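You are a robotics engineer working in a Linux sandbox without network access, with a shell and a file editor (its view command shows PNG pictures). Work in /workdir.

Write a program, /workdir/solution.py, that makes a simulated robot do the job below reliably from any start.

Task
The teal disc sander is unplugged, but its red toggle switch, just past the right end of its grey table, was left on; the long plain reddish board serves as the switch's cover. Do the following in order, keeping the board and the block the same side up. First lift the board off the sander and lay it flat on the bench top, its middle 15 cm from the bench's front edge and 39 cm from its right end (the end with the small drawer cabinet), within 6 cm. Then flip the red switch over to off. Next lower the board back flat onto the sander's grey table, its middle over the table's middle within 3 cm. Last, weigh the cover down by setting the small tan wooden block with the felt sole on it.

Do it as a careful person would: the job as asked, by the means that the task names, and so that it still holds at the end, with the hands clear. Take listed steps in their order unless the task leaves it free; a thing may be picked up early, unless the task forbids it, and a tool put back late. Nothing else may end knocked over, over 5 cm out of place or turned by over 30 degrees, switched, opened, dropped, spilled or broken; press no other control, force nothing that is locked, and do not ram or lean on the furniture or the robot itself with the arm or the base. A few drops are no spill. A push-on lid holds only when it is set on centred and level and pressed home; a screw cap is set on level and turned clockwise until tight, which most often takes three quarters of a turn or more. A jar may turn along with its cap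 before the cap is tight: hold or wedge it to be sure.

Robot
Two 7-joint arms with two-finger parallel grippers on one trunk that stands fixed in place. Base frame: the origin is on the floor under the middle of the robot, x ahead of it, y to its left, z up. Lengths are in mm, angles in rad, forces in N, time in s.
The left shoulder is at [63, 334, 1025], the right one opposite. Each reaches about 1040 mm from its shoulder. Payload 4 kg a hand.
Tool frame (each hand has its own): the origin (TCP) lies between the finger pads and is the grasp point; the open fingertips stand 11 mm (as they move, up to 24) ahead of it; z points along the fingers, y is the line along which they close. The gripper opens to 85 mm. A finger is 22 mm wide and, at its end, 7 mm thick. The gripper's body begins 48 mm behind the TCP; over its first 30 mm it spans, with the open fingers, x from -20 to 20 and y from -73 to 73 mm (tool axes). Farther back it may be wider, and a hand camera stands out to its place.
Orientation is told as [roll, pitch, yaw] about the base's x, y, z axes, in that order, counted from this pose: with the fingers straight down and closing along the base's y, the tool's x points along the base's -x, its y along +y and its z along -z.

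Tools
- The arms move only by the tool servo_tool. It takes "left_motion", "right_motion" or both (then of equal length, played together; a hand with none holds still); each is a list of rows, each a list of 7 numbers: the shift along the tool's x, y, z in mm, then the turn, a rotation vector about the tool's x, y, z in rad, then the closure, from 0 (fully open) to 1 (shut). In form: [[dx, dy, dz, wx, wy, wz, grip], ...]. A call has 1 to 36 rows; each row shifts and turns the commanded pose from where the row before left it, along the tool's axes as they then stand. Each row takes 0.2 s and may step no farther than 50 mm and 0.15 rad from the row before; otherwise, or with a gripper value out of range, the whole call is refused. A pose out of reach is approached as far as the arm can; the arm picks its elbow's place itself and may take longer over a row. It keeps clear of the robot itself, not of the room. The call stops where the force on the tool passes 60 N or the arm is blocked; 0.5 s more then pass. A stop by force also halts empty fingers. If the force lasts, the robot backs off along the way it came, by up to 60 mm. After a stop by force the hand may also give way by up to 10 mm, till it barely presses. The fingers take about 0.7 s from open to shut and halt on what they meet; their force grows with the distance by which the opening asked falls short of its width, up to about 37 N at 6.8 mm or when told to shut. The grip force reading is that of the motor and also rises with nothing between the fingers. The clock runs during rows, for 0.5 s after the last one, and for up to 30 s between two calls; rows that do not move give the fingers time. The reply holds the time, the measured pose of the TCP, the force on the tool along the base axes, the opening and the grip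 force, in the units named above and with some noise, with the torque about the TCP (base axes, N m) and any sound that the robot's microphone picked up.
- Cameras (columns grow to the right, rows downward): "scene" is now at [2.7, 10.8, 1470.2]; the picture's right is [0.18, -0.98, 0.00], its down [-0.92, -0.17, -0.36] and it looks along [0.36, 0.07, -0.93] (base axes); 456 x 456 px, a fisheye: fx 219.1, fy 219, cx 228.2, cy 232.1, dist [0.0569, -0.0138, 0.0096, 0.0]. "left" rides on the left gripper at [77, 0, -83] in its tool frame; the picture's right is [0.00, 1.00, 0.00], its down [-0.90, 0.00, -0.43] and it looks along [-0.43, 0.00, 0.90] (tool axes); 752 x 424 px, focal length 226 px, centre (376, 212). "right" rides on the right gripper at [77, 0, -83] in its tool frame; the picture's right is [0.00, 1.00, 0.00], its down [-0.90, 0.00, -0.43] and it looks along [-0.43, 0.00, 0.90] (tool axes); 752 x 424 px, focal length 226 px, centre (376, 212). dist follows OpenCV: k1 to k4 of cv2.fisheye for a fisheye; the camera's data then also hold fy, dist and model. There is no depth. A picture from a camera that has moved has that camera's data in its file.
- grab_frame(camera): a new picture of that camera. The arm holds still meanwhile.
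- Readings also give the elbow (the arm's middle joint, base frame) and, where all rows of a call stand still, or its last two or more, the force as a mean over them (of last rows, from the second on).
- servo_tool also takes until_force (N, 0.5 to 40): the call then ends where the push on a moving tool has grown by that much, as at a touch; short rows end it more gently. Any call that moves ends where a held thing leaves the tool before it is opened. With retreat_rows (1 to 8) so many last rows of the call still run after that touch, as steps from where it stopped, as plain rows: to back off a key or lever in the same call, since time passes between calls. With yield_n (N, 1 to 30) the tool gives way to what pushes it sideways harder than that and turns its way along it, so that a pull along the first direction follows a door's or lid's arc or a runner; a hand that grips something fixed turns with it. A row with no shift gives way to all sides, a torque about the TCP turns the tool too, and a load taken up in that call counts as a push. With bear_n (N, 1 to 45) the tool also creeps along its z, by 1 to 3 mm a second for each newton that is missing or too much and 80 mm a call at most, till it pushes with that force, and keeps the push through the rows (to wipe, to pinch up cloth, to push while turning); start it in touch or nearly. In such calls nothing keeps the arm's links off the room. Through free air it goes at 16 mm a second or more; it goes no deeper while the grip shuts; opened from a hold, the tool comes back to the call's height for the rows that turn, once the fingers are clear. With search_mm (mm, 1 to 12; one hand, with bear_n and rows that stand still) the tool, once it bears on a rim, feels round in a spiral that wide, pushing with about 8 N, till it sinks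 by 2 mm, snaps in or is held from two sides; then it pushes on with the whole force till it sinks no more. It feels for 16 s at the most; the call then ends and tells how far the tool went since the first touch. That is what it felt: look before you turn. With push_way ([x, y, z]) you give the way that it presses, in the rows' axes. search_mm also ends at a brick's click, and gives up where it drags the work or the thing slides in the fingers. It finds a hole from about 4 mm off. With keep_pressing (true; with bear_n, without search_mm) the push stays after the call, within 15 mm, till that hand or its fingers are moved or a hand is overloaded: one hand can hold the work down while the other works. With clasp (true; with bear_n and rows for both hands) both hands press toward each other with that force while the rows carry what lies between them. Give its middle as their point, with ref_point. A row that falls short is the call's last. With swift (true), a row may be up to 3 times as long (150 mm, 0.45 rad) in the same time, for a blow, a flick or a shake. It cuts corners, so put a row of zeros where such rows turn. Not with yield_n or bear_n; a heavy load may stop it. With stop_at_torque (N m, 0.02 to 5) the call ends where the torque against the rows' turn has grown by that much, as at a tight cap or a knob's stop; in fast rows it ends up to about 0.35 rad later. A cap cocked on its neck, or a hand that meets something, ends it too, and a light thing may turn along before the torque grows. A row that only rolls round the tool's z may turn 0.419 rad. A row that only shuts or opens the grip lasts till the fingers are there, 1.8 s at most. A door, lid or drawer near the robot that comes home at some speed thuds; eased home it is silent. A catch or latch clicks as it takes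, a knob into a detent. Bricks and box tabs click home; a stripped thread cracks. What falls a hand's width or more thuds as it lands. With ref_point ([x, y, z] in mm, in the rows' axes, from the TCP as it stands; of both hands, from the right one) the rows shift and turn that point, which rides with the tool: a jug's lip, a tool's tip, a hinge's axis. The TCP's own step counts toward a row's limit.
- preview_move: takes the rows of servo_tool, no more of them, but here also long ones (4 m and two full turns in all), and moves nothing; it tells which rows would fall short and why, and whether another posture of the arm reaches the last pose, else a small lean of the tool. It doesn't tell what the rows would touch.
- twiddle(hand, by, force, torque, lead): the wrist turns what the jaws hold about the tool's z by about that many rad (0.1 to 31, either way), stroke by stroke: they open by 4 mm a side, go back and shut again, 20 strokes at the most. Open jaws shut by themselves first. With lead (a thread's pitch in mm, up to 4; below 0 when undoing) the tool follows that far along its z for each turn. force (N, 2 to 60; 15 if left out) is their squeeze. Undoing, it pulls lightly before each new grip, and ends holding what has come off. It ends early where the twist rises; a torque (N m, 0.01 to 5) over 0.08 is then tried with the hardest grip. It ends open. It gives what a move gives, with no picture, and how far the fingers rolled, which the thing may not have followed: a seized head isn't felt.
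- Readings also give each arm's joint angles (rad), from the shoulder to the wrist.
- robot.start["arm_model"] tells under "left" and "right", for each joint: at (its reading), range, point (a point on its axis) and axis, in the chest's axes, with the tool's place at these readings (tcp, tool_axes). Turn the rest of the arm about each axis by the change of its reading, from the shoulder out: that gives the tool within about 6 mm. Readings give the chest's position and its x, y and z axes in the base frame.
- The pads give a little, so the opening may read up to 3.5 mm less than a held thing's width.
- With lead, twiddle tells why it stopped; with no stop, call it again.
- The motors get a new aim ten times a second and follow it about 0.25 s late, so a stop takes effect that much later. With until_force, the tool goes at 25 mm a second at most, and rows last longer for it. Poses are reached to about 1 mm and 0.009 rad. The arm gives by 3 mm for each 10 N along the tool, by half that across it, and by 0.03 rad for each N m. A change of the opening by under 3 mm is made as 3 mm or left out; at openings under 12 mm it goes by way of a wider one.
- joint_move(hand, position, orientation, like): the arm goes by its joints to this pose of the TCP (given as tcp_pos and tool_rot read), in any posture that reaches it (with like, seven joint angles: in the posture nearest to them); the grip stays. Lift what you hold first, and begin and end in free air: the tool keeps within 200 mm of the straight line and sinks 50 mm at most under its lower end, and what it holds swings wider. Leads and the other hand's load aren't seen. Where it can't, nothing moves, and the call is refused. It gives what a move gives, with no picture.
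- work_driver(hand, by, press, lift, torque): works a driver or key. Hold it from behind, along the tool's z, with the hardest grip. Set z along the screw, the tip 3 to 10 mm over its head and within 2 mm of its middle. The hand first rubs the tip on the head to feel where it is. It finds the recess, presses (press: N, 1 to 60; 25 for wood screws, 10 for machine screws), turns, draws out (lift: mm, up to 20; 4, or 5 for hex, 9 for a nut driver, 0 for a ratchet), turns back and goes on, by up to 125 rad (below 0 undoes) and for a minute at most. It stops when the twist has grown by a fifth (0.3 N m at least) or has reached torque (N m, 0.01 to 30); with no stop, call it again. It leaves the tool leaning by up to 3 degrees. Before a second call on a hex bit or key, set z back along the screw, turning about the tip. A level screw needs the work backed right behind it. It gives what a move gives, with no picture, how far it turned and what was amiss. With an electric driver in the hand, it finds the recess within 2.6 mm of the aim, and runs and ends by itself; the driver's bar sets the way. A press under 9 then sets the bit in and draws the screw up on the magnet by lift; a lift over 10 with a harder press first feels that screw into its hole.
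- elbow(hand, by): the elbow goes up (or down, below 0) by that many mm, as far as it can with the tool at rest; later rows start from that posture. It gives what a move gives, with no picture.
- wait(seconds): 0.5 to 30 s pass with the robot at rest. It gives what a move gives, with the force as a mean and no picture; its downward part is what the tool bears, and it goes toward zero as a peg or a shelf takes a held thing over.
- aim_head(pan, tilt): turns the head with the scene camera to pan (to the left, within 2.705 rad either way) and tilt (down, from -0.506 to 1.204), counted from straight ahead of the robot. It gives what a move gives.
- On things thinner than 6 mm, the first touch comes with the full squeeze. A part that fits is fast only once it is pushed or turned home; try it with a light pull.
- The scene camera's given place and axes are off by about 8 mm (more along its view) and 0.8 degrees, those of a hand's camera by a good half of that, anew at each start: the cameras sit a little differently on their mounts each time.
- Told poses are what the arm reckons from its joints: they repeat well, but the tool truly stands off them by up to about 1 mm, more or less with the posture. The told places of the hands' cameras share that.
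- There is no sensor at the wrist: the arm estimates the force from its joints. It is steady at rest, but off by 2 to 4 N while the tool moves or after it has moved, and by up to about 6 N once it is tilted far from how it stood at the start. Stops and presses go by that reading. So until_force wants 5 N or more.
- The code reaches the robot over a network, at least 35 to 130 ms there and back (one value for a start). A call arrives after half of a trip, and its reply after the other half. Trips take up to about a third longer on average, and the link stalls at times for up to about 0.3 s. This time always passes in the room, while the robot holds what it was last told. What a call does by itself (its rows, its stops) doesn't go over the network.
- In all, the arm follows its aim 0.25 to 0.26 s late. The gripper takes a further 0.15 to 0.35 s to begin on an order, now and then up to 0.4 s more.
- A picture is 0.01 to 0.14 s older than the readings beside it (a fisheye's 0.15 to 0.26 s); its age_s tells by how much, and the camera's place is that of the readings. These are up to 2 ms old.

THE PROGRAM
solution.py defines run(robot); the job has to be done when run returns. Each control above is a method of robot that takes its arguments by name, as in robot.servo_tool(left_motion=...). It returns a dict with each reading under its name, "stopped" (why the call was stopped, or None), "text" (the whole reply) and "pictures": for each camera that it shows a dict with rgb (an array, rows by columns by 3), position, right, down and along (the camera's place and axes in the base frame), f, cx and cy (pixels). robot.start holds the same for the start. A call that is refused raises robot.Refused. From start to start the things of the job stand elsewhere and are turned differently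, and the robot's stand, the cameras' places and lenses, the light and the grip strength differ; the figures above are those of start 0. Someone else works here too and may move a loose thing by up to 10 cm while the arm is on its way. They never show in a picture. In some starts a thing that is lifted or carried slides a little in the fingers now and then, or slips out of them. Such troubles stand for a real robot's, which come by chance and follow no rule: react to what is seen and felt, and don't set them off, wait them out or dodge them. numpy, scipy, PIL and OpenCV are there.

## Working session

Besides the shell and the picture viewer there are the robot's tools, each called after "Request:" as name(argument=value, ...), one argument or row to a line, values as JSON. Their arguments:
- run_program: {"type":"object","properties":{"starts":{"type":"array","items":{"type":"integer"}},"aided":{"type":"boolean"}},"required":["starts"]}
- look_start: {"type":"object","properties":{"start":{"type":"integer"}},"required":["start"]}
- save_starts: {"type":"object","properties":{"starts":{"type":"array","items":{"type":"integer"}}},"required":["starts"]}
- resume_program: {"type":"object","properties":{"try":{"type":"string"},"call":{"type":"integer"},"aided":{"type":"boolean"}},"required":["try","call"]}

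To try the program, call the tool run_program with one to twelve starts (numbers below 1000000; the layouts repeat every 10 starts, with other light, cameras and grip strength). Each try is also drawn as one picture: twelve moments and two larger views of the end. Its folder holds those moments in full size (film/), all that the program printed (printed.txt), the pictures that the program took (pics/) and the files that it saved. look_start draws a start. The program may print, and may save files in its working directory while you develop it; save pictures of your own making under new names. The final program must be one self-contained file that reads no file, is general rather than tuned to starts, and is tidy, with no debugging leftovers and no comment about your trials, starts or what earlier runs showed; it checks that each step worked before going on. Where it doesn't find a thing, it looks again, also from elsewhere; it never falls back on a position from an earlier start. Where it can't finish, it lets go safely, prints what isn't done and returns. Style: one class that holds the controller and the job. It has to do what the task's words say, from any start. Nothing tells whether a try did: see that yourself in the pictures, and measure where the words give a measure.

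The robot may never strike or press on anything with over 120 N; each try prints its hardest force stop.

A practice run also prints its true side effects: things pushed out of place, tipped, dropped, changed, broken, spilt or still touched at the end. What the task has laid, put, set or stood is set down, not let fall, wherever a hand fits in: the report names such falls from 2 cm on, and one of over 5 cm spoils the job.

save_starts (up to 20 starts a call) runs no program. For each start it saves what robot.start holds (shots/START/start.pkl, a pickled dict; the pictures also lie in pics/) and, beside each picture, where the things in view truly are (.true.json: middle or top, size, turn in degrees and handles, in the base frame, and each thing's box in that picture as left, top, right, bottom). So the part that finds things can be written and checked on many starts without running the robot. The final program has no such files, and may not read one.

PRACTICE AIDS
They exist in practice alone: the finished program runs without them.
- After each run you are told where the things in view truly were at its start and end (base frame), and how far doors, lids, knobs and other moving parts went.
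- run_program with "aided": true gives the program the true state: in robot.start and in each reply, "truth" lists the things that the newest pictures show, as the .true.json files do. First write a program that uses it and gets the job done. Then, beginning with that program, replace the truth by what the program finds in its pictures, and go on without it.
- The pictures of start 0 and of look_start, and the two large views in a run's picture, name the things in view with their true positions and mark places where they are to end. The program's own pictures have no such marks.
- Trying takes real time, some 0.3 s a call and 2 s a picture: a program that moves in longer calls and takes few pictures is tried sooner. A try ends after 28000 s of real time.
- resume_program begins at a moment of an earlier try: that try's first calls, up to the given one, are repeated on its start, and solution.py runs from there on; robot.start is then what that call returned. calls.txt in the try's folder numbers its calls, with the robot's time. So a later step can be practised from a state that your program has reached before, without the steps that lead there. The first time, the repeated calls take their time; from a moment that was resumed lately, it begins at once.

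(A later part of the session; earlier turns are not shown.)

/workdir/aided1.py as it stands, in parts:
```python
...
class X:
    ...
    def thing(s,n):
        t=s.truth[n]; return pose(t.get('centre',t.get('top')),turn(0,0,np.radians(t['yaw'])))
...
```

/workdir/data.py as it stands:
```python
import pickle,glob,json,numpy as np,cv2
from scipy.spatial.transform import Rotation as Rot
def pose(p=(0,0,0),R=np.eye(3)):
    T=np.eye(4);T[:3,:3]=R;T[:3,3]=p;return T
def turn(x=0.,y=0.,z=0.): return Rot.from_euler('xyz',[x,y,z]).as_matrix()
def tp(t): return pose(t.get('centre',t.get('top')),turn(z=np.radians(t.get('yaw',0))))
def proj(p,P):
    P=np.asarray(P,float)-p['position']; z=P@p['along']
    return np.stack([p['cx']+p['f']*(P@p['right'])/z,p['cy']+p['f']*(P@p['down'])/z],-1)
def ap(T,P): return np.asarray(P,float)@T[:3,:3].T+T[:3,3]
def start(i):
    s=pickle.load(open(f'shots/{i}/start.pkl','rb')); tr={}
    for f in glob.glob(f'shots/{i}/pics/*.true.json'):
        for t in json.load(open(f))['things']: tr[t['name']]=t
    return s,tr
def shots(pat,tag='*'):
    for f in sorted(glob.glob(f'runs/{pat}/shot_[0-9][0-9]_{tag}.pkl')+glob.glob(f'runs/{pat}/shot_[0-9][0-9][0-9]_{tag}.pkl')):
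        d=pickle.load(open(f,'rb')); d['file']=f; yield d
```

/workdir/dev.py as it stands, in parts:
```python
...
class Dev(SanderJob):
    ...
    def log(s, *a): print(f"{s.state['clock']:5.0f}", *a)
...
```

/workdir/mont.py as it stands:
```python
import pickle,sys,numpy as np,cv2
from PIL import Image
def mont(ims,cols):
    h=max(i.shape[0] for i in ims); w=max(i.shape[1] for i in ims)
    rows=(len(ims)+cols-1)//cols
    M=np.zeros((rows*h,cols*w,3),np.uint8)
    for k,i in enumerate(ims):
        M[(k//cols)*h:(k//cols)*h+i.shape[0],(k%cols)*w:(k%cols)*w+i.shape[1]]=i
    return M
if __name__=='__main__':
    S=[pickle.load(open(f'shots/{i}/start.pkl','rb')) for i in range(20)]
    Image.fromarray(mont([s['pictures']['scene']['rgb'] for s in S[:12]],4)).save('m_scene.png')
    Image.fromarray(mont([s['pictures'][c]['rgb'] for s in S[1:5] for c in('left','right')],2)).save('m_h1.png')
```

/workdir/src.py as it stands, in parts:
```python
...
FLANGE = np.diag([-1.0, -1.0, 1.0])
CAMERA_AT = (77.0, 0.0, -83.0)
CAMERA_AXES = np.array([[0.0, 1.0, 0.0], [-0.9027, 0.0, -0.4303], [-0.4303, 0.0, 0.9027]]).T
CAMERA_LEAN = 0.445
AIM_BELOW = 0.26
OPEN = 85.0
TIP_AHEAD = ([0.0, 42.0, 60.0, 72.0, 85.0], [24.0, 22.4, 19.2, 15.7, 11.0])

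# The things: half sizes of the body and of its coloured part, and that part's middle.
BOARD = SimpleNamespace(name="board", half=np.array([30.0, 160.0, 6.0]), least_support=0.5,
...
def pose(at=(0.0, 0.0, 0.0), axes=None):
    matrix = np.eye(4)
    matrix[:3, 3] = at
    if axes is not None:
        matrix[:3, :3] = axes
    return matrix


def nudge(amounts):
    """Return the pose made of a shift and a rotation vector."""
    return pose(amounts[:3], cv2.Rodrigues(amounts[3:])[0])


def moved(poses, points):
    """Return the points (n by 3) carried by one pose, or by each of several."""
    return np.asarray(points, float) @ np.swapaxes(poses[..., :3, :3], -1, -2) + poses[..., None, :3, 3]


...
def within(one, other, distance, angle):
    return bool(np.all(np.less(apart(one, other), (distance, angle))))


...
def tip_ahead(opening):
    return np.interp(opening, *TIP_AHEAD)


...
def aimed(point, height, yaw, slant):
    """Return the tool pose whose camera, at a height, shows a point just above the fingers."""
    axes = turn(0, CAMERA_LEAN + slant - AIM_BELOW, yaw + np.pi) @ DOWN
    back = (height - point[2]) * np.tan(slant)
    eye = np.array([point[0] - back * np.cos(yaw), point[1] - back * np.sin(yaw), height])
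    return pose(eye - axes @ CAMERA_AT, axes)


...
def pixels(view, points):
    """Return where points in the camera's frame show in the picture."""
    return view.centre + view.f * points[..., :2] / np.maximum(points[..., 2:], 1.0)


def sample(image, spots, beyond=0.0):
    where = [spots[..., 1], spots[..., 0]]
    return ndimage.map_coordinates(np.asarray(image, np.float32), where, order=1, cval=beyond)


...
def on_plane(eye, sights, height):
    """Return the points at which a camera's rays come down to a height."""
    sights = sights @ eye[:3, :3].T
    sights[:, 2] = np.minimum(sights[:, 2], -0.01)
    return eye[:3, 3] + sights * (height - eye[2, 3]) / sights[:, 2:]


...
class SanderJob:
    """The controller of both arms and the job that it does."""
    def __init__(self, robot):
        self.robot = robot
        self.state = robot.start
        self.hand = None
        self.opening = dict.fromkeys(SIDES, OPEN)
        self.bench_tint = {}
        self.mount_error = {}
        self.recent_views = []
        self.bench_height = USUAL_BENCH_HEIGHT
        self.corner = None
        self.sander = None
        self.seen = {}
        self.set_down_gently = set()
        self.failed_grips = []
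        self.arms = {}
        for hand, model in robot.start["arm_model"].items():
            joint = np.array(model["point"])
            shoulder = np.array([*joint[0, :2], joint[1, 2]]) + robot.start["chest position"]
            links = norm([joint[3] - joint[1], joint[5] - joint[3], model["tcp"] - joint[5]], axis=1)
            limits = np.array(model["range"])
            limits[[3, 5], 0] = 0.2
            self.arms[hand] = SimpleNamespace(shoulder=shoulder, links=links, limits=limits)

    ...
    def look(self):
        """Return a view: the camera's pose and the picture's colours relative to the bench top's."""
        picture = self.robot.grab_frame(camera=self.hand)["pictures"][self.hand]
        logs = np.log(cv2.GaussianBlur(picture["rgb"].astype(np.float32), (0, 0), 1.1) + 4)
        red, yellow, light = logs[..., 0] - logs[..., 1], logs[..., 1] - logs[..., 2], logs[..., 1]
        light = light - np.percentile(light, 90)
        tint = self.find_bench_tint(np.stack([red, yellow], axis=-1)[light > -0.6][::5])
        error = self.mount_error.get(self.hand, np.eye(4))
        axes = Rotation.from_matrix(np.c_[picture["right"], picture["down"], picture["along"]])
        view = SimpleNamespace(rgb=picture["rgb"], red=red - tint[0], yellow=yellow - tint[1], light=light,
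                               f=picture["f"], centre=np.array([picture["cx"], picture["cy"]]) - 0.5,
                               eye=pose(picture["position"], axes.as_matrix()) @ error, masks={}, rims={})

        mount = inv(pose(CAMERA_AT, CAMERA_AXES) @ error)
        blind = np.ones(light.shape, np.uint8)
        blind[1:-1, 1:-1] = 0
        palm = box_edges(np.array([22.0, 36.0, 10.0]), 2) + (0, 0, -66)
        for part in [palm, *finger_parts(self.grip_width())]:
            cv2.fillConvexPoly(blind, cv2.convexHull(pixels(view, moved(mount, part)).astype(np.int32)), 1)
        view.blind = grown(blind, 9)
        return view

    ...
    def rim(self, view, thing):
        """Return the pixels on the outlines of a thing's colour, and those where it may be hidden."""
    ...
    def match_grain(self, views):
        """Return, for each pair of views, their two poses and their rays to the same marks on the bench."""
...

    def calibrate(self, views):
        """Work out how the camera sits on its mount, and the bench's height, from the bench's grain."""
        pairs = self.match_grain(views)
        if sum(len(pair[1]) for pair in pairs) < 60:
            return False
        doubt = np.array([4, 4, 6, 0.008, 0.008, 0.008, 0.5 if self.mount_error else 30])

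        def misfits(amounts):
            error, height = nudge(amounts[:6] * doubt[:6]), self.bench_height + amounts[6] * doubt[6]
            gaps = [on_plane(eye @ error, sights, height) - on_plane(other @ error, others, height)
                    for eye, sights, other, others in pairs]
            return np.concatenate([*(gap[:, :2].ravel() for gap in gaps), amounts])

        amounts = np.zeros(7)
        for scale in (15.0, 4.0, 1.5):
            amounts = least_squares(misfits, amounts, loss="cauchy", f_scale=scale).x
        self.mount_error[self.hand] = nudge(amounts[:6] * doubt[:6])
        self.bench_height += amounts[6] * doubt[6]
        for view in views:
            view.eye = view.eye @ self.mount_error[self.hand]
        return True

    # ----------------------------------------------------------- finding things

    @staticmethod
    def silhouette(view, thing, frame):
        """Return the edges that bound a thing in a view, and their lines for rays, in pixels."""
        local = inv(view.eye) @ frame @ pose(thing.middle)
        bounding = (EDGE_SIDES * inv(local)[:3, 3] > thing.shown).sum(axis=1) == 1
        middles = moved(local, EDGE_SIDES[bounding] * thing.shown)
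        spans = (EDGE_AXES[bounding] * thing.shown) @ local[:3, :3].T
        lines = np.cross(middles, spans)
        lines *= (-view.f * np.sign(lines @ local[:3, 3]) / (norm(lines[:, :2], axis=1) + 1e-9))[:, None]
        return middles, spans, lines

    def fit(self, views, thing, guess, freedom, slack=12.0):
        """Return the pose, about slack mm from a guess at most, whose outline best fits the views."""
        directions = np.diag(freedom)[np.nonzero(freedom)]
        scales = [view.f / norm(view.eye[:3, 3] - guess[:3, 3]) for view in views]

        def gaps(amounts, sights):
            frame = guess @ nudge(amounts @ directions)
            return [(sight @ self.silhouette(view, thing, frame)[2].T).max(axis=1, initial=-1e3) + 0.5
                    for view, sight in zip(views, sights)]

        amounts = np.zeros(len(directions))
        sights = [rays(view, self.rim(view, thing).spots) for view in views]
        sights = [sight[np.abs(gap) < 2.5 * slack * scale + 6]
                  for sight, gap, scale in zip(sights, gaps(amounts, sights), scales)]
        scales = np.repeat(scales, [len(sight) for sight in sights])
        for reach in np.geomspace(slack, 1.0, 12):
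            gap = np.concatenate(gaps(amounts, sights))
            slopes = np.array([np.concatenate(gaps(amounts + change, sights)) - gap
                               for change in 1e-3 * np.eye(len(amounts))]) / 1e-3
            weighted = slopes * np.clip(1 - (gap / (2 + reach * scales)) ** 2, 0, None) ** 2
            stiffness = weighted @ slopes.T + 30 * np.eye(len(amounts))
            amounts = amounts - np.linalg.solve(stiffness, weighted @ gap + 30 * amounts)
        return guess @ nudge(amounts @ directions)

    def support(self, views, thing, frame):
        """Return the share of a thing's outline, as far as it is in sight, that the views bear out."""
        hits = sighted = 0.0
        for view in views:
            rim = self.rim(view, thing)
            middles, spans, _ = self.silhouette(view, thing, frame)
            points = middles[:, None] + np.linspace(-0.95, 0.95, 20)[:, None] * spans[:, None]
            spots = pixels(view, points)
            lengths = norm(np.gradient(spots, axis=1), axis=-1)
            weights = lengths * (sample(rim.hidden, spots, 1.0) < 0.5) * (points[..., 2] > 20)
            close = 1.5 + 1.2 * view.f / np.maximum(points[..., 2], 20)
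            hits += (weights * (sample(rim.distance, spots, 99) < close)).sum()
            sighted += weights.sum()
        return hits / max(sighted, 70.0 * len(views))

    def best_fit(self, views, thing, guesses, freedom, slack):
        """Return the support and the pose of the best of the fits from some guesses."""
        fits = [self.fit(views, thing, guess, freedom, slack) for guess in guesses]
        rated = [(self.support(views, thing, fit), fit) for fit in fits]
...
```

Request:
run_program(
  starts=[0,3],
  aided=true,
)

```text
start 0: the program ran to its end; ended at 512 s after 200 calls; force stops 0; side effects: none; picture: runs/006_start0/film.png
truly, at the start (base frame, mm): plain mahogany board middle [558.0, -53.0, 1016.0], turned 0.0 degrees; sander table top [590.0, -50.0, 1010.0], turned 0.0 degrees; felt polishing block middle [744.0, 300.0, 894.0], turned -60.0 degrees; wax tin middle [580.0, 204.0, 895.0], turned -90.0 degrees; sanding disc middle [654.0, -50.0, 1015.0], turned to 0.0 degrees (shut 0.0, open 360.0)
truly, at the end (base frame, mm): plain mahogany board middle [591.0, -53.0, 1016.0], turned 0.0 degrees; sander table top [590.0, -50.0, 1010.0], turned 0.0 degrees; felt polishing block middle [593.0, -53.0, 1036.0], turned -67.0 degrees; wood offcut middle [533.0, -576.0, 891.0], turned -122.0 degrees; oil pot middle [610.0, 444.0, 910.0], turned 0.0 degrees; wood offcut middle [520.0, -620.0, 891.0], turned -82.0 degrees
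truly, parts that move: sanding disc turns from 0 (shut) to 360 (open) degrees: 0 at the start, 0 to 0 on the way, 0 at the end; sander switch turns from -24 (shut) to 24 (open) degrees: 24 at the start, -24 to 24 on the way, -24 at the end; top left small parts cabinet drawer slides from 0 (shut) to 125 (open) mm: 0 at the start, 0 to 0 on the way, 0 at the end; right side bench drawer slides from 0 (shut) to 385 (open) mm: 0 at the start, 0 to 0 on the way, 0 at the end; top second small parts cabinet drawer slides from 0 (shut) to 125 (open) mm: 0 at the start, 0 to 0 on the way, 0 at the end; middle left small parts cabinet drawer slides from 0 (shut) to 125 (open) mm: 0 at the start, 0 to 0 on the way, 0 at the end; middle second small parts cabinet drawer slides from 0 (shut) to 125 (open) mm: 0 at the start, 0 to 0 on the way, 0 at the end; bottom left small parts cabinet drawer slides from 0 (shut) to 125 (open) mm: 0 at the start, 0 to 0 on the way, 0 at the end
 #57 look_again 0.66 [-0.1 -1.8  0. ] [-0.  0.  5.]
Trying again: the block is not where it was
  409   go err 1.4 0.006 [-0.72, 0.94, -1.88, 1.41, 0.78, 1.3, 0.27] [0.0, 0.26, 0.0, 1.45, -0.62, 1.23, 1.33]
  416   go err 1.0 0.006 [0.27, 0.44, -1.06, 1.42, 1.02, 1.51, -1.59] [0.95, 0.26, 0.0, 1.45, 0.62, 1.23, -1.33]
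  416 #59 find block (3.2,1.7,15.1 y111.5 t0.0) 0.74 0.9s
  416 plan None
  416 plan None
Trying again: there is no way to move the block
  426   go err 1.7 0.004 [-0.72, 0.94, -1.89, 1.42, 0.78, 1.3, 0.27] [0.0, 0.26, 0.0, 1.44, -0.62, 1.23, 1.33]
  433   go err 0.8 0.006 [0.29, 0.44, -1.06, 1.42, 1.03, 1.51, -1.59] [0.97, 0.26, 0.0, 1.44, 0.62, 1.23, -1.33]
  433 #61 find block (3.0,2.3,15.1 y111.0 t0.0) 0.75 0.8s
  433 plan None
  433 plan None
Trying again: there is no way to move the block
  443   go err 1.0 0.005 [-0.72, 0.95, -1.9, 1.42, 0.8, 1.31, 0.26] [0.01, 0.26, 0.0, 1.44, -0.62, 1.23, 1.33]
  450   go err 0.6 0.006 [0.29, 0.45, -1.07, 1.41, 1.02, 1.51, -1.6] [0.97, 0.26, 0.0, 1.44, 0.62, 1.23, -1.33]
  450 #63 find block (2.3,-4.6,25.8 y111.4 t14.4) 0.84 0.9s
  450 plan right c1.90 grip [ 0.   0.  11.7] cam [-0.0, -1.0, 0.0] stops 4 (-0.5,-7.2,26.0 y90.4 t0.0) 0.9s
  457   go err 0.9 0.008 [-0.02, 0.76, -1.24, 1.1, 0.87, 1.51, -0.61] [0.5, 0.49, 0.0, 1.13, 0.04, 1.27, -0.13]
  457  #64 look_again 0.64 [-0.7  5.9  0. ] [0.  0.  0.2]
Trying again: the block is not where it was
  462   go err 0.6 0.009 [-0.73, 0.94, -1.88, 1.41, 0.77, 1.3, 0.28] [0.0, 0.26, 0.0, 1.44, -0.62, 1.23, 1.33]
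  470   go err 0.6 0.010 [0.28, 0.44, -1.06, 1.42, 1.03, 1.51, -1.59] [0.95, 0.26, 0.0, 1.44, 0.62, 1.23, -1.33]
  470 #66 find block (3.0,2.2,15.1 y111.1 t0.0) 0.75 0.9s
  470 plan None
  470 plan None
Trying again: there is no way to move the block
  479   go err 1.3 0.007 [-0.72, 0.94, -1.88, 1.41, 0.78, 1.3, 0.28] [0.01, 0.26, 0.0, 1.44, -0.62, 1.23, 1.33]
  487   go err 0.5 0.004 [0.29, 0.44, -1.07, 1.42, 1.03, 1.51, -1.6] [0.97, 0.26, 0.0, 1.44, 0.62, 1.23, -1.33]
  487 #68 find block (2.0,-5.1,26.3 y111.4 t14.5) 0.82 0.9s
  487 plan left c1.99 grip [ 0.   3.  11.3] cam [-0.0, -0.97, 0.26] stops 4 (-0.5,-7.2,26.0 y90.4 t0.0) 0.8s
  495   go err 1.3 0.002 [-2.03, 0.81, -2.74, 1.83, 0.77, 1.44, -0.59] [-0.93, -0.49, 0.0, 1.84, -0.59, 1.34, 0.94]
  501  #69 look_again 0.77 [ 0.1 -1.9 -0. ] [ 0.  -0.   2.6]
  504  #70 look_again 0.65 [1.  1.5 0. ] [-0.  -0.   3.4]
Trying again: the block is not where it was
Not done: setting the block on the board

start 3: the program ran to its end; ended at 30 s after 22 calls; force stops 0; side effects: none; picture: runs/006_start3/film.png
truly, at the start (base frame, mm): plain mahogany board middle [471.0, 331.0, 1016.0], turned 45.0 degrees; side bench top top [536.0, 508.0, 880.0], turned -45.0 degrees; sander table top [488.0, 346.0, 1010.0], turned 45.0 degrees; felt polishing block middle [193.0, 605.0, 894.0], turned -36.0 degrees; sanding disc middle [534.0, 392.0, 1015.0], turned to 0.0 degrees (shut 0.0, open 360.0); wax tin middle [308.0, 512.0, 895.0], turned -45.0 degrees
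truly, at the end (base frame, mm): plain mahogany board middle [471.0, 331.0, 1016.0], turned 45.0 degrees; side bench top top [536.0, 508.0, 880.0], turned -45.0 degrees; sander switch middle [604.0, 290.0, 966.0], turned to 24.0 degrees (shut -24.0, open 24.0); sander table top [488.0, 346.0, 1010.0], turned 45.0 degrees; felt polishing block middle [193.0, 605.0, 894.0], turned -36.0 degrees; sanding disc middle [534.0, 392.0, 1015.0], turned to 0.0 degrees (shut 0.0, open 360.0); wax tin middle [308.0, 512.0, 895.0], turned -45.0 degrees
truly, parts that move: sanding disc turns from 0 (shut) to 360 (open) degrees: 0 at the start, 0 to 0 on the way, 0 at the end; sander switch turns from -24 (shut) to 24 (open) degrees: 24 at the start, 24 to 24 on the way, 24 at the end
Trying again: the left camera can't be aimed there
Trying again: the left camera can't be aimed there
Trying again: the left camera can't be aimed there
Trying again: the left camera can't be aimed there
Trying again: the left camera can't be aimed there
Trying again: the left camera can't be aimed there
Trying again: the left camera can't be aimed there
Trying again: the left camera can't be aimed there
Not done: measuring the bench and the sander's table; laying the board on the bench; flipping the switch to off; laying the board back on the sander's table; setting the block on the board
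```

```bash
cd /workdir && head -90 runs/006_start0/printed.txt | cut -c1-170; head -12 runs/006_start3/printed.txt | cut -c1-170
```

```text
   17   go err 0.6 0.003 [-1.02, -0.3, -0.62, 1.46, -0.35, 1.5, 0.37] [0.04, -0.22, 0.0, 1.48, 0.0, 1.43, -0.0]
   26   go err 0.7 0.006 [-0.26, 0.53, -0.52, 0.86, 0.22, 1.8, 1.4] [-0.02, 0.48, 0.0, 0.88, -0.04, 1.78, 1.55]
   39 calib right True [ 2.  -4.9 -0.5] [-0.57, -0.03, 0.44] 878.7
   44  #7 find_table 0.84 [-0.3  3.9  0. ] [ 0.   0.  -0.1]
   44 survey True [ 591.5  -48.7 1008.7] 0.22 corner (-165.7,-645.9,-130.0 y0.1 t0.0)
   59 #9 find board (-32.2,-3.8,2.8 y-0.3 t5.4) 0.97 1.1s
   59 plan right c2.06 grip [   0.  -118.    14.7] cam [-0.0, -1.0, 0.0] stops 4 (-16.1,-255.7,-124.0 y45.1 t0.0) 1.9s
   67  #10 look_again 0.76 [-1.9  1.8  0. ] [-0.   0.   0.9]
   70  #11 look_again 0.76 [-2.  1.  0.] [-0.   0.   0.9]
   74  #12 grip_as_seen 0.94 [ 0.7  4.1 -2.4] [ 0.7  0.  -0. ]
   77  #13 grip_as_seen 0.94 [-1.   0.3 -0.1] [ 0.1 -0.   0. ]
   78  #14 grip_as_seen 0.92 [-0.8  0.4 -0.4] [-0.6  0.  -0. ]
   82   servo stopped in row 10 (right hand): the force on the t [] F [0.2, -0.8, 0.3] w 60.8 (69.1,-342.2,-109.0 y-
  103   go err 0.4 0.006 [-1.24, -0.63, -1.28, 1.66, -0.18, 1.18, -0.75] [0.84, 0.06, 0.0, 1.69, 0.65, 1.38, -1.62]
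  103 #16 find board (-12.9,-260.9,-124.0 y44.9 t0.0) 0.98 0.3s
  107   go err 0.7 0.004 [-1.98, -0.41, -1.88, 1.35, -0.41, 1.32, 0.05] [0.41, 0.21, 0.0, 1.38, 0.14, 1.25, -0.43]
  107 #17 knob [  43.  -123.8  -38. ]
  116   go err 1.3 0.006 [-2.9, -0.81, -2.48, 0.82, -0.86, 1.71, 1.76] [0.05, 0.76, 0.0, 0.82, -0.4, 1.55, 1.54]
  119   go err 0.9 0.003 [-2.84, -0.85, -2.42, 0.96, -0.9, 1.6, 1.86] [0.05, 0.77, 0.0, 0.98, -0.41, 1.39, 1.6]
  122   servo  ['heard: click'] F [3.5, -2.4, -1.2] w 0.0 (35.2,-133.1,-23.5 y89
  131   go err 0.9 0.008 [-1.95, -0.45, -1.78, 1.35, -0.48, 1.35, 0.11] [0.41, 0.21, 0.0, 1.38, 0.14, 1.25, -0.43]
  133 #18 knob [  13.2 -123.2  -38. ]
  138   go err 1.1 0.004 [-2.85, -0.22, -1.8, 1.66, -0.83, 1.59, 1.85] [-0.75, 0.06, 0.0, 1.69, -0.65, 1.38, 1.61]
  148   go err 0.7 0.003 [-1.83, -0.09, -2.54, 1.67, 0.59, 1.3, -1.5] [0.83, 0.06, 0.0, 1.69, 0.65, 1.38, -1.61]
  148 #20 find board (-12.4,-261.8,-124.0 y44.9 t0.0) 0.92 0.3s
  148 plan right c3.00 grip [   0.  -118.    14.7] cam [-0.0, -1.0, 0.0] stops 4 (-2.0,0.0,6.0 y-0.0 t0.0) 0.9s
  155   go err 1.1 0.003 [-2.98, -0.88, -2.4, 1.0, -0.56, 1.44, -0.33] [-0.11, 0.8, 0.0, 1.01, -0.0, 1.33, -0.68]
  155  #21 look_again 0.70 [-2.1  4.2  0. ] [0.  0.  1.3]
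  156   go err 0.4 0.008 [-2.98, -0.89, -2.4, 1.0, -0.55, 1.43, -0.31] [-0.1, 0.79, 0.0, 1.04, 0.0, 1.31, -0.66]
  158   go err 0.1 0.003 [-2.95, -0.92, -2.36, 1.07, -0.61, 1.36, -0.26] [-0.1, 0.82, 0.0, 1.09, -0.0, 1.24, -0.66]
  158  #22 look_again 0.59 [4.  0.9 0. ] [ 0.   0.  -1.5]
  161   go err 1.2 0.007 [-2.96, -0.92, -2.35, 1.04, -0.62, 1.4, -0.29] [-0.11, 0.82, 0.0, 1.06, -0.0, 1.27, -0.68]
  163   go err 0.9 0.004 [-3.05, -0.85, -2.33, 0.64, -0.6, 1.8, -0.41] [-0.11, 0.78, 0.0, 0.67, -0.0, 1.7, -0.68]
  163  #23 grip_as_seen 0.83 [-0.8  3.5 -5.1] [-0.1  0.  -0. ]
  165   go err 1.3 0.006 [-2.49, -0.75, -2.14, 0.94, -0.61, 1.71, -1.46] [0.29, 0.61, 0.0, 0.97, -0.0, 1.56, -1.86]
  165  #24 grip_as_seen 0.90 [ 1.4 -0.7 -3.1] [-1.9  0.   0. ]
  166   go err 0.8 0.007 [-2.47, -0.74, -2.13, 0.99, -0.62, 1.67, -1.44] [0.29, 0.61, 0.0, 1.0, -0.0, 1.53, -1.86]
  169   servo stopped in row 10 (right hand): the force on the t [] F [2.7, -3.2, 1.8] w 60.4 (-0.8,-121.4,21.1 y-90
  180   go err 1.7 0.005 [-2.66, -0.32, -2.37, 1.44, -0.86, 1.44, 1.56] [-0.01, 0.25, 0.0, 1.46, -0.62, 1.24, 1.35]
  188   go err 1.7 0.007 [-1.53, -0.39, -2.13, 1.44, 0.18, 1.1, -0.97] [0.98, 0.25, 0.0, 1.46, 0.62, 1.24, -1.35]
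  188 #26 find board (3.3,-3.0,4.4 y-1.2 t9.3) 0.80 1.2s
  188 plan right c2.99 grip [  -0.  -113.7   17.1] cam [-0.0, -0.96, -0.3] stops 4 (-2.0,0.0,6.0 y-0.0 t0.0) 0.5s
  195   go err 0.9 0.005 [-2.78, -0.81, -2.28, 0.78, -0.85, 1.93, -1.48] [0.11, 0.72, 0.0, 0.8, -0.31, 1.74, -1.76]
  195  #27 look_again 0.59 [-1.3  2.9  0. ] [-0.  -0.   0.7]
  196   go err 0.9 0.008 [-2.77, -0.81, -2.29, 0.8, -0.85, 1.92, -1.46] [0.12, 0.72, 0.0, 0.81, -0.31, 1.73, -1.75]
  198   go err 0.4 0.006 [-2.71, -0.82, -2.26, 0.9, -0.85, 1.84, -1.43] [0.14, 0.71, 0.0, 0.92, -0.31, 1.63, -1.74]
  198  #28 look_again 0.50 [0.9 1.3 0. ] [ 0.  -0.   0.3]
Trying again: the board is not where it was
  208   go err 1.1 0.008 [-2.69, -0.32, -2.4, 1.44, -0.86, 1.43, 1.56] [-0.02, 0.26, 0.0, 1.45, -0.62, 1.24, 1.35]
  215   go err 1.2 0.010 [-1.56, -0.39, -2.16, 1.42, 0.2, 1.11, -0.98] [0.97, 0.26, 0.0, 1.45, 0.62, 1.24, -1.35]
  215 #30 find board (3.0,-3.5,4.6 y-1.1 t10.3) 0.81 1.3s
  215 plan right c2.84 grip [   0.  -113.7   17.1] cam [-0.0, 0.96, 0.3] stops 4 (-2.0,0.0,6.0 y-0.0 t0.0) 0.4s
  225   go err 1.5 0.009 [-2.88, -0.78, -2.59, 0.75, -0.66, 1.88, 1.58] [0.11, 0.74, 0.0, 0.77, -0.32, 1.77, 1.38]
  225  #31 look_again 0.54 [-0.3  1.3  0. ] [0.  0.  0.1]
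  225   go err 1.4 0.007 [-2.87, -0.77, -2.59, 0.78, -0.66, 1.86, 1.58] [0.11, 0.74, 0.0, 0.79, -0.32, 1.75, 1.38]
  227   go err 0.7 0.006 [-2.8, -0.78, -2.51, 0.89, -0.7, 1.78, 1.64] [0.13, 0.72, 0.0, 0.9, -0.31, 1.65, 1.4]
  227  #32 look_again 0.51 [0.3 3.8 0. ] [-0.   0.   0.2]
  231   go err 0.3 0.004 [-2.8, -0.76, -2.5, 0.9, -0.7, 1.8, 1.64] [0.13, 0.7, 0.0, 0.91, -0.31, 1.66, 1.39]
  232   go err 0.6 0.005 [-2.7, -0.62, -2.44, 1.11, -0.67, 1.59, 1.73] [0.14, 0.54, 0.0, 1.13, -0.3, 1.43, 1.45]
  232  #33 grip_as_seen 0.86 [ -0.6  -1.8 -20. ] [-7.2 -0.  -0. ]
  233   go err 0.6 0.006 [-2.76, -0.62, -2.44, 1.13, -0.8, 1.62, 1.83] [0.07, 0.55, 0.0, 1.14, -0.43, 1.43, 1.56]
  233  #34 grip_as_seen 0.78 [ -0.3  -1.6 -15.7] [-6.1 -0.  -0. ]
  234   go err 0.4 0.005 [-2.83, -0.62, -2.46, 1.16, -0.89, 1.64, 1.88] [0.01, 0.55, 0.0, 1.18, -0.54, 1.43, 1.65]
  234  #35 grip_as_seen 0.68 [ -0.4  -1.4 -13. ] [-4.8 -0.  -0. ]
  235   go err 0.9 0.009 [-2.84, -0.65, -2.42, 1.21, -0.97, 1.66, 1.96] [-0.03, 0.57, 0.0, 1.22, -0.62, 1.41, 1.73]
  238   servo stopped in row 12 (right hand): the force on the t [] F [1.6, -2.7, 0.6] w 60.8 (-0.6,-119.4,22.6 y90.
  243   go err 0.7 0.006 [-2.57, -0.34, -2.24, 1.45, -0.91, 1.46, 1.59] [-0.01, 0.25, 0.0, 1.46, -0.62, 1.24, 1.35]
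  251   go err 1.5 0.006 [-1.4, -0.49, -1.85, 1.44, -0.02, 1.08, -0.81] [0.98, 0.25, 0.0, 1.46, 0.62, 1.24, -1.35]
  251 #37 find board (-0.5,-7.2,6.0 y0.4 t0.0) 0.75 1.1s
  258   go err 1.8 0.005 [-2.09, 0.79, -2.73, 1.83, 0.72, 1.4, -0.53] [-0.93, -0.5, 0.0, 1.85, -0.59, 1.33, 0.94]
  262   go err 0.6 0.006 [-0.94, -0.26, -0.72, 1.44, -0.34, 1.48, 0.34] [0.19, -0.18, 0.0, 1.46, -0.0, 1.42, 0.0]
  288 calib left True [ 1.4 -5.1 -2.2] [0.04, -0.33, 0.15] 879.8
  299   go err 1.4 0.003 [0.12, 0.17, -0.89, 1.64, 0.77, 1.46, -1.7] [0.88, 0.09, 0.0, 1.66, 0.65, 1.37, -1.59]
  309 #44 find block (149.0,349.1,-103.2 y121.4 t31.5) 0.87 0.9s
  319 #46 find block (154.6,348.2,-114.9 y118.8 t0.0) 0.98 0.3s
  319 plan left c1.24 grip [ 0.   3.  11.3] cam [0.0, 0.97, -0.26] stops 5 (-0.5,-7.2,26.0 y112.9 t0.0) 1.0s
  332  #47 look_again 0.67 [ 1.  -1.9  0. ] [0.  0.  0.9]
Trying again: the block is not where it was
  352 #49 find block (154.5,348.6,-114.9 y118.2 t0.0) 0.95 0.5s
  352 plan left c1.21 grip [ 0.   3.  11.3] cam [-0.0, -0.97, 0.26] stops 5 (-0.5,-7.2,26.0 y112.9 t0.0) 1.2s
  361  #50 look_again 0.92 [-1.6 -0.9  0. ] [0.  0.  1.8]
  364  #51 look_again 0.77 [ 0.3 -1.3  0. ] [ 0.   0.  -2.2]
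  369  #52 grip_as_seen 0.98 [-2.1  3.4 -7.1] [-3.5  0.  -0. ]
  372  #53 grip_as_seen 0.99 [ 0.7 -0.6  1. ] [-0.8  0.  -0. ]
  374  #54 grip_as_seen 0.58 [ 0.9  1.4 -1.4] [1. 0. 0.]
  378   servo stopped in row 11 (left hand): the force on the to [] F [-1.1, 1.1, -1.4] w 64.8 (0.4,-4.9,40.8 y22.8 t
  390   go err 0.8 0.004 [-0.74, 0.93, -1.88, 1.43, 0.77, 1.29, 0.27] [-0.0, 0.25, 0.0, 1.46, -0.62, 1.23, 1.33]
  397   go err 0.7 0.002 [0.26, 0.43, -1.07, 1.43, 1.01, 1.5, -1.58] [0.95, 0.25, 0.0, 1.46, 0.62, 1.23, -1.33]
  397 #56 find block (2.0,-4.1,25.3 y111.5 t14.9) 0.85 0.9s
  397 plan right c1.13 grip [ 0.   3.  11.3] cam [-0.0, -0.97, 0.26] stops 5 (-0.5,-7.2,26.0 y90.4 t0.0) 0.7s
Trying again: the left camera can't be aimed there
Trying again: the left camera can't be aimed there
Trying again: the left camera can't be aimed there
Trying again: the left camera can't be aimed there
Trying again: the left camera can't be aimed there
Trying again: the left camera can't be aimed there
Trying again: the left camera can't be aimed there
Trying again: the left camera can't be aimed there
Not done: measuring the bench and the sander's table; laying the board on the bench; flipping the switch to off; laying the board back on the sander's table; setting the 
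```

```bash
cd /workdir && cat >> data.py <<'E'
def replay(d,J):
    from types import SimpleNamespace as NS
    import copy, src
    J.hand=d['cam']; J.state=d['state']
    for k,v in d['mem'].items(): setattr(J,k,copy.deepcopy(v))
    J.robot=NS(grab_frame=lambda camera:dict(pictures={camera:d['pic']}))
    v=src.SanderJob.look(J); v.d=d; return v
def job(i=0):
    from types import SimpleNamespace as NS
    import src
    return src.SanderJob(NS(start=start(i)[0]))
def shot(run,n): 
    f=glob.glob(f'runs/{run}*/shot_{n:03d}_*.pkl')[0]; d=pickle.load(open(f,'rb')); d['file']=f; return d
E
cat > cal2.py <<'E'
from data import *
import src as S, itertools
from scipy.optimize import least_squares
np.set_printoptions(precision=2,suppress=True,linewidth=200)
J=job(0); V={'left':[],'right':[]}
for d in shots('006_start0'):
    d['mem']['mount_error']={}
    V[d['cam']].append(replay(d,J))
J.bench_height=880
for h in V:
    vs=[];
    for v in V[h]:
        if all(not S.within(v.eye,w.eye,40,.2) for w in vs): vs.append(v)
    P=J.match_grain(vs); print(h,len(vs),sum(len(p[1]) for p in P))
    for name,free in (('6',[1]*6+[0,0,0]),('6+h',[1]*7+[0,0]),('6+f',[1]*6+[0,1,0]),('6+f+k',[1]*6+[0,1,1]),('all',[1]*9)):
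        sc=np.array([4,4,6,.008,.008,.008,30,.01,.01])*free
        def res(a):
            x=a*sc; E=S.nudge(x[:6])
            def un(r): return np.c_[r[:,:2]*(1+x[7]+x[8]*(r[:,:2]**2).sum(1,keepdims=True)),r[:,2]]
            return np.concatenate([(S.on_plane(e@E,un(r),880+x[6])-S.on_plane(o@E,un(q),880+x[6]))[:,:2].ravel() for e,r,o,q in P]+[a])
        r=least_squares(res,np.zeros(9),loss='cauchy',f_scale=4); r=least_squares(res,r.x,loss='cauchy',f_scale=1.5); x=r.x*sc
        print(name,x[:3],np.degrees(x[3:6]),round(x[6],2),x[7:]*100,round(np.median(np.abs(r.fun)),3))
E
python3 cal2.py
```

```text
left 16 10737
6 [ 1.04 -4.14 -4.72] [ 0.11 -0.28  0.25] 0.0 [0. 0.] 0.717
6+h [ 1.07 -4.22 -4.37] [ 0.1  -0.28  0.26] -0.36 [0. 0.] 0.713
6+f [ 1.04 -4.13 -4.76] [ 0.11 -0.28  0.25] 0.0 [-0.01  0.  ] 0.717
6+f+k [ 1.12 -4.09 -4.92] [ 0.11 -0.29  0.25] 0.0 [-0.03 -0.03] 0.717
all [ 1.14 -4.16 -4.6 ] [ 0.1  -0.29  0.26] -0.36 [-0.05 -0.03] 0.711
right 22 22539
6 [ 1.96 -2.89 -4.93] [-0.43 -0.03  0.44] 0.0 [0. 0.] 0.739
6+h [ 1.94 -3.17 -4.17] [-0.47 -0.03  0.44] -0.82 [0. 0.] 0.719
6+f [ 1.93 -2.97 -4.54] [-0.45 -0.02  0.44] -0.0 [0.13 0.  ] 0.737
6+f+k [ 1.92 -2.96 -4.73] [-0.45 -0.02  0.44] -0.0 [ 0.12 -0.05] 0.739
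all [ 1.91 -3.21 -4.09] [-0.48 -0.03  0.44] -0.8 [ 0.09 -0.04] 0.717
```

```bash
cd /workdir && cat > fin2.py <<'E'
from data import *
import src as S, itertools
from scipy.optimize import minimize
from types import SimpleNamespace as NS
inv=np.linalg.inv
np.set_printoptions(precision=2,suppress=True,linewidth=200)
C=pickle.load(open('cal.pkl','rb')); D=[]
for (run,h),x in C.items():
    L=[]
    for d in shots(run):
        if d['cam']==h and d['tag'] in('park','over','hover','near','above','board2','hover2','blk_far','blk_near','end'):
            l=np.log(cv2.GaussianBlur(d['pic']['rgb'].astype(np.float32),(0,0),1.1)+4)[...,1]; L.append(l-np.percentile(l,90))
    D.append((run,h,x,np.max(L,0)))
v=NS(f=225.9,centre=np.array([375.5,211.5])); M=S.pose(S.CAMERA_AT,S.CAMERA_AXES)
def outline(g):
    gap,out,tip,w=g; return [(w,out,tip-12),(w,out,tip),(w,gap,tip),(-w,gap,tip),(-w,gap,tip-25)]
def pts(g,mount):
    P,N=[],[]
    for side in(-1,1):
        c=S.moved(mount,np.multiply(outline(g),(1,side,1)))
        for a,b in zip(c,c[1:]):
            r=np.diff(S.pixels(v,np.array([a,b])),axis=0)[0]; P+=list(np.linspace(a,b,8)[1:-1]); N+=[side*np.array([-r[1],r[0]])/np.linalg.norm(r)]*6
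    return np.array(P),np.array(N)
def score(img,sp,N): return (S.sample(img,sp+N)-S.sample(img,sp-N)).sum(-1)
def tot(g): 
    t=0
    for run,h,x,img in D:
        P,N=pts(g,inv(M@S.nudge(x[:6]))); t+=score(np.exp(img/2),S.pixels(v,P),N)
    return -t
r=minimize(tot,[43,50,9,11],method='Nelder-Mead'); g=r.x; print(g,r.fun,tot([42.6,50,11,11]))
P,N=pts(g,inv(M)); c=S.moved(inv(M),[(0,0,g[2])])[0]
for run,h,x,img in D:
    e=np.zeros(3)
    for span,n in((15,21),(1.5,11)):
        tr=e+np.array(list(itertools.product(np.linspace(-span,span,n),repeat=3)))
        sc=score(np.exp(img/2),S.pixels(v,P-tr[:,None]),N); e=tr[sc.argmax()]
    R=S.nudge(x[:6])[:3,:3]; t=c-R@(c-e)
    print(run,h,x[:3],t,t-x[:3],round(sc.max()/len(P),2))
E
python3 fin2.py
```

```text
[42.46 50.36  9.97  9.58] -72.77751159667969 -49.319977
004_start7 left [0.24 2.28 4.69] [0.62 2.79 4.55] [ 0.38  0.52 -0.14] 0.18
004_start7 right [-3.95  1.41 10.7 ] [-3.24  1.36 11.05] [ 0.71 -0.06  0.34] 0.22
005_start0 left [ 1.23 -3.79 -4.74] [ 1.01 -4.23 -5.17] [-0.22 -0.44 -0.43] 0.19
005_start0 right [ 2.   -2.95 -5.26] [ 2.24 -3.04 -4.54] [ 0.23 -0.09  0.72] 0.22
005_start1 right [ 0.07 -4.86 -1.59] [ 0.68 -4.72 -1.57] [0.6  0.14 0.03] 0.23
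005_start3 left [ 0.49  3.05 -3.34] [ 0.14  2.89 -4.48] [-0.34 -0.16 -1.14] 0.24
005_start17 left [-1.9  -1.42 -5.12] [-2.3  -1.44 -4.97] [-0.39 -0.02  0.15] 0.14
005_start17 right [-7.33 -4.67 -7.69] [-7.57 -4.89 -7.43] [-0.24 -0.22  0.27] 0.26
```

```bash
cd /workdir && python3 - <<'E'
s=open('src.py').read()
a=s.index("    def calibrate(self, views):"); b=s.index("    # ----------------------------------------------------------- finding things")
s=s[:a]+'''    @staticmethod
    def find_mount_shift(views):
        """Return how far the camera sits off its mount, from where the open finger pads show."""
        background = np.exp(np.max([view.light for view in views], axis=0) / 2)
        points, outward = [], []
        for side in (-1, 1):
            corners = moved(inv(MOUNT), np.multiply(PAD_OUTLINE, (1, side, 1)))
            for begin, end in zip(corners, corners[1:]):
                edge = np.diff(pixels(views[0], np.array([begin, end])), axis=0)[0]
                points.extend(np.linspace(begin, end, 8)[1:-1])
                outward.extend([side * np.array([-edge[1], edge[0]]) / norm(edge)] * 6)
        shift = np.zeros(3)
        for span, count in ((16.0, 33), (1.0, 9)):
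            shifts = shift + np.array(list(itertools.product(np.linspace(-span, span, count), repeat=3)))
            spots = pixels(views[0], np.array(points) - shifts[:, None])
            contrast = sample(background, spots + outward) - sample(background, spots - outward)
            shift = shifts[contrast.sum(axis=1).argmax()]
        return shift

    def calibrate(self, views):
        """Work out how the camera sits on its mount, and the bench's height, from the fingers and the grain."""
        pairs = self.match_grain(views)
        if sum(len(pair[1]) for pair in pairs) < 60:
            return False
        tips = moved(inv(MOUNT), [(0, 0, tip_ahead(OPEN))])[0]
        shift = self.find_mount_shift(views)

        def corrections(amounts):
            error = pose(tips, Rotation.from_rotvec(0.008 * amounts[:3]).as_matrix()) @ pose(shift - tips)
            return error, self.bench_height + (0 if self.mount_error else 30 * amounts[3])

        def misfits(amounts):
            error, height = corrections(amounts)
            gaps = [on_plane(eye @ error, sights, height) - on_plane(other @ error, others, height)
                    for eye, sights, other, others in pairs]
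            return np.concatenate([*(gap[:, :2].ravel() for gap in gaps), amounts])

        best = np.zeros(4)
        for scale in (15.0, 4.0, 1.5):
            best = least_squares(misfits, best, loss="cauchy", f_scale=scale).x
        self.mount_error[self.hand], self.bench_height = corrections(best)
        for view in views:
            view.eye = view.eye @ self.mount_error[self.hand]
        return True

'''+s[b:]
s=s.replace('''CAMERA_AT = (77.0, 0.0, -83.0)
CAMERA_AXES = np.array([[0.0, 1.0, 0.0], [-0.9027, 0.0, -0.4303], [-0.4303, 0.0, 0.9027]]).T
''','''MOUNT = np.array([[0, -0.9027, -0.4303, 77], [1, 0, 0, 0], [0, -0.4303, 0.9027, -83], [0, 0, 0, 1]])
''')
s=s.replace("axes @ CAMERA_AT","axes @ MOUNT[:3, 3]").replace("pose(CAMERA_AT, CAMERA_AXES)","MOUNT")
s=s.replace('''[24.0, 22.4, 19.2, 15.7, 11.0])
''','''[24.0, 22.4, 19.2, 15.7, 11.0])
PAD_OUTLINE = ((9.6, 50.3, -2), (9.6, 50.3, 10), (9.6, 42.5, 10), (-9.6, 42.5, 10), (-9.6, 42.5, -15))
''')
open('src.py','w').write(s)
E
cat > ov.py <<'E'
from data import *
import src as S, sys
from PIL import Image
from mont import mont
inv=np.linalg.inv
NAME={'board':'plain mahogany board','block':'felt polishing block'}
def draw(im,v,thing,T,col):
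    m,sp,_=S.SanderJob.silhouette(v,thing,T)
    for a,b in zip(m,sp):
        q=S.pixels(v,np.array([a-b,a+b])); cv2.line(im,tuple((q[0]*16).astype(int)),tuple((q[1]*16).astype(int)),col,1,cv2.LINE_AA,4)
def truth(d,thing):
    t=d['truth'].get(NAME[thing.name]); return tp(t) if t else None
def crop(im,v,p,r=110,z=2):
    c=S.pixels(v,S.moved(inv(v.eye),[p]))[0].astype(int); im=np.pad(im,((r,r),(r,r),(0,0))); c=np.clip(c,0,[751,423])
    return cv2.resize(im[c[1]:c[1]+2*r,c[0]:c[0]+2*r],None,fx=z,fy=z,interpolation=cv2.INTER_NEAREST)
def panel(J,v,thing,T=None):
    im=v.rgb.copy(); im[v.blind]//=2
    if T is not None: draw(im,v,thing,T,(0,255,0))
    s=J.rim(v,thing).spots.astype(int); im[s[:,1],s[:,0]]=(0,80,255); return im
E
cat > t3.py <<'E'
from ov import *
np.set_printoptions(precision=2,suppress=True,linewidth=200)
J=job(0); ims=[]; E={}
for h,ns in(('right',range(2,7)),('left',range(38,43))):
    vs=[replay(shot('006_start0',n),J) for n in ns]; J.mount_error={}; J.bench_height=880; J.calibrate(vs); E[h]=J.mount_error[h]; print(h,E[h][:3,3],np.degrees(Rot.from_matrix(E[h][:3,:3]).as_rotvec()),J.bench_height)
pickle.dump(E,open('E0.pkl','wb'))
for n,th in((25,S.BOARD),(26,S.BOARD),(28,S.BOARD),(47,S.BLOCK),(54,S.BLOCK),(55,S.BLOCK),(56,S.BLOCK),(57,S.BLOCK),(70,S.BLOCK)):
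    d=shot('006_start0',n); d['mem']['mount_error']=E; v=replay(d,J); T=truth(d,th)
    ims.append(crop(panel(J,v,th),v,T[:3,3],*((160,1.5) if th is S.BOARD else (80,3))))
    f=J.fit([v],th,T,S.FLAT,8); print(n,d['tag'],(inv(T)@f)[:3,3],round(J.support([v],th,f),2))
Image.fromarray(mont(ims,3)).save('v.png')
E
python3 t3.py
```

```text
right [ 2.28 -3.64 -5.2 ] [-0.54 -0.04  0.35] 878.7026195423297
left [ 1.37 -3.73 -5.07] [ 0.13 -0.35  0.22] 879.8597790774602
25 look_at-locate [ 0.25 -0.61  0.  ] 1.0
26 look_at-locate [ 1.29 -0.72  0.  ] 1.0
28 look_again-take [0.01 1.31 0.  ] 0.78
47 look_again-take [-0.06  3.87  0.  ] 0.7
54 grip_as_seen-transfer [2.67 0.97 0.  ] 0.5
55 look_at-locate [-0.4  -0.96  0.  ] 0.8
56 look_at-locate [0.85 0.96 0.  ] 0.77
57 look_again-take [ 1.07 -0.23  0.  ] 0.86
70 look_again-take [ 0.24 -0.06  0.  ] 0.98
```

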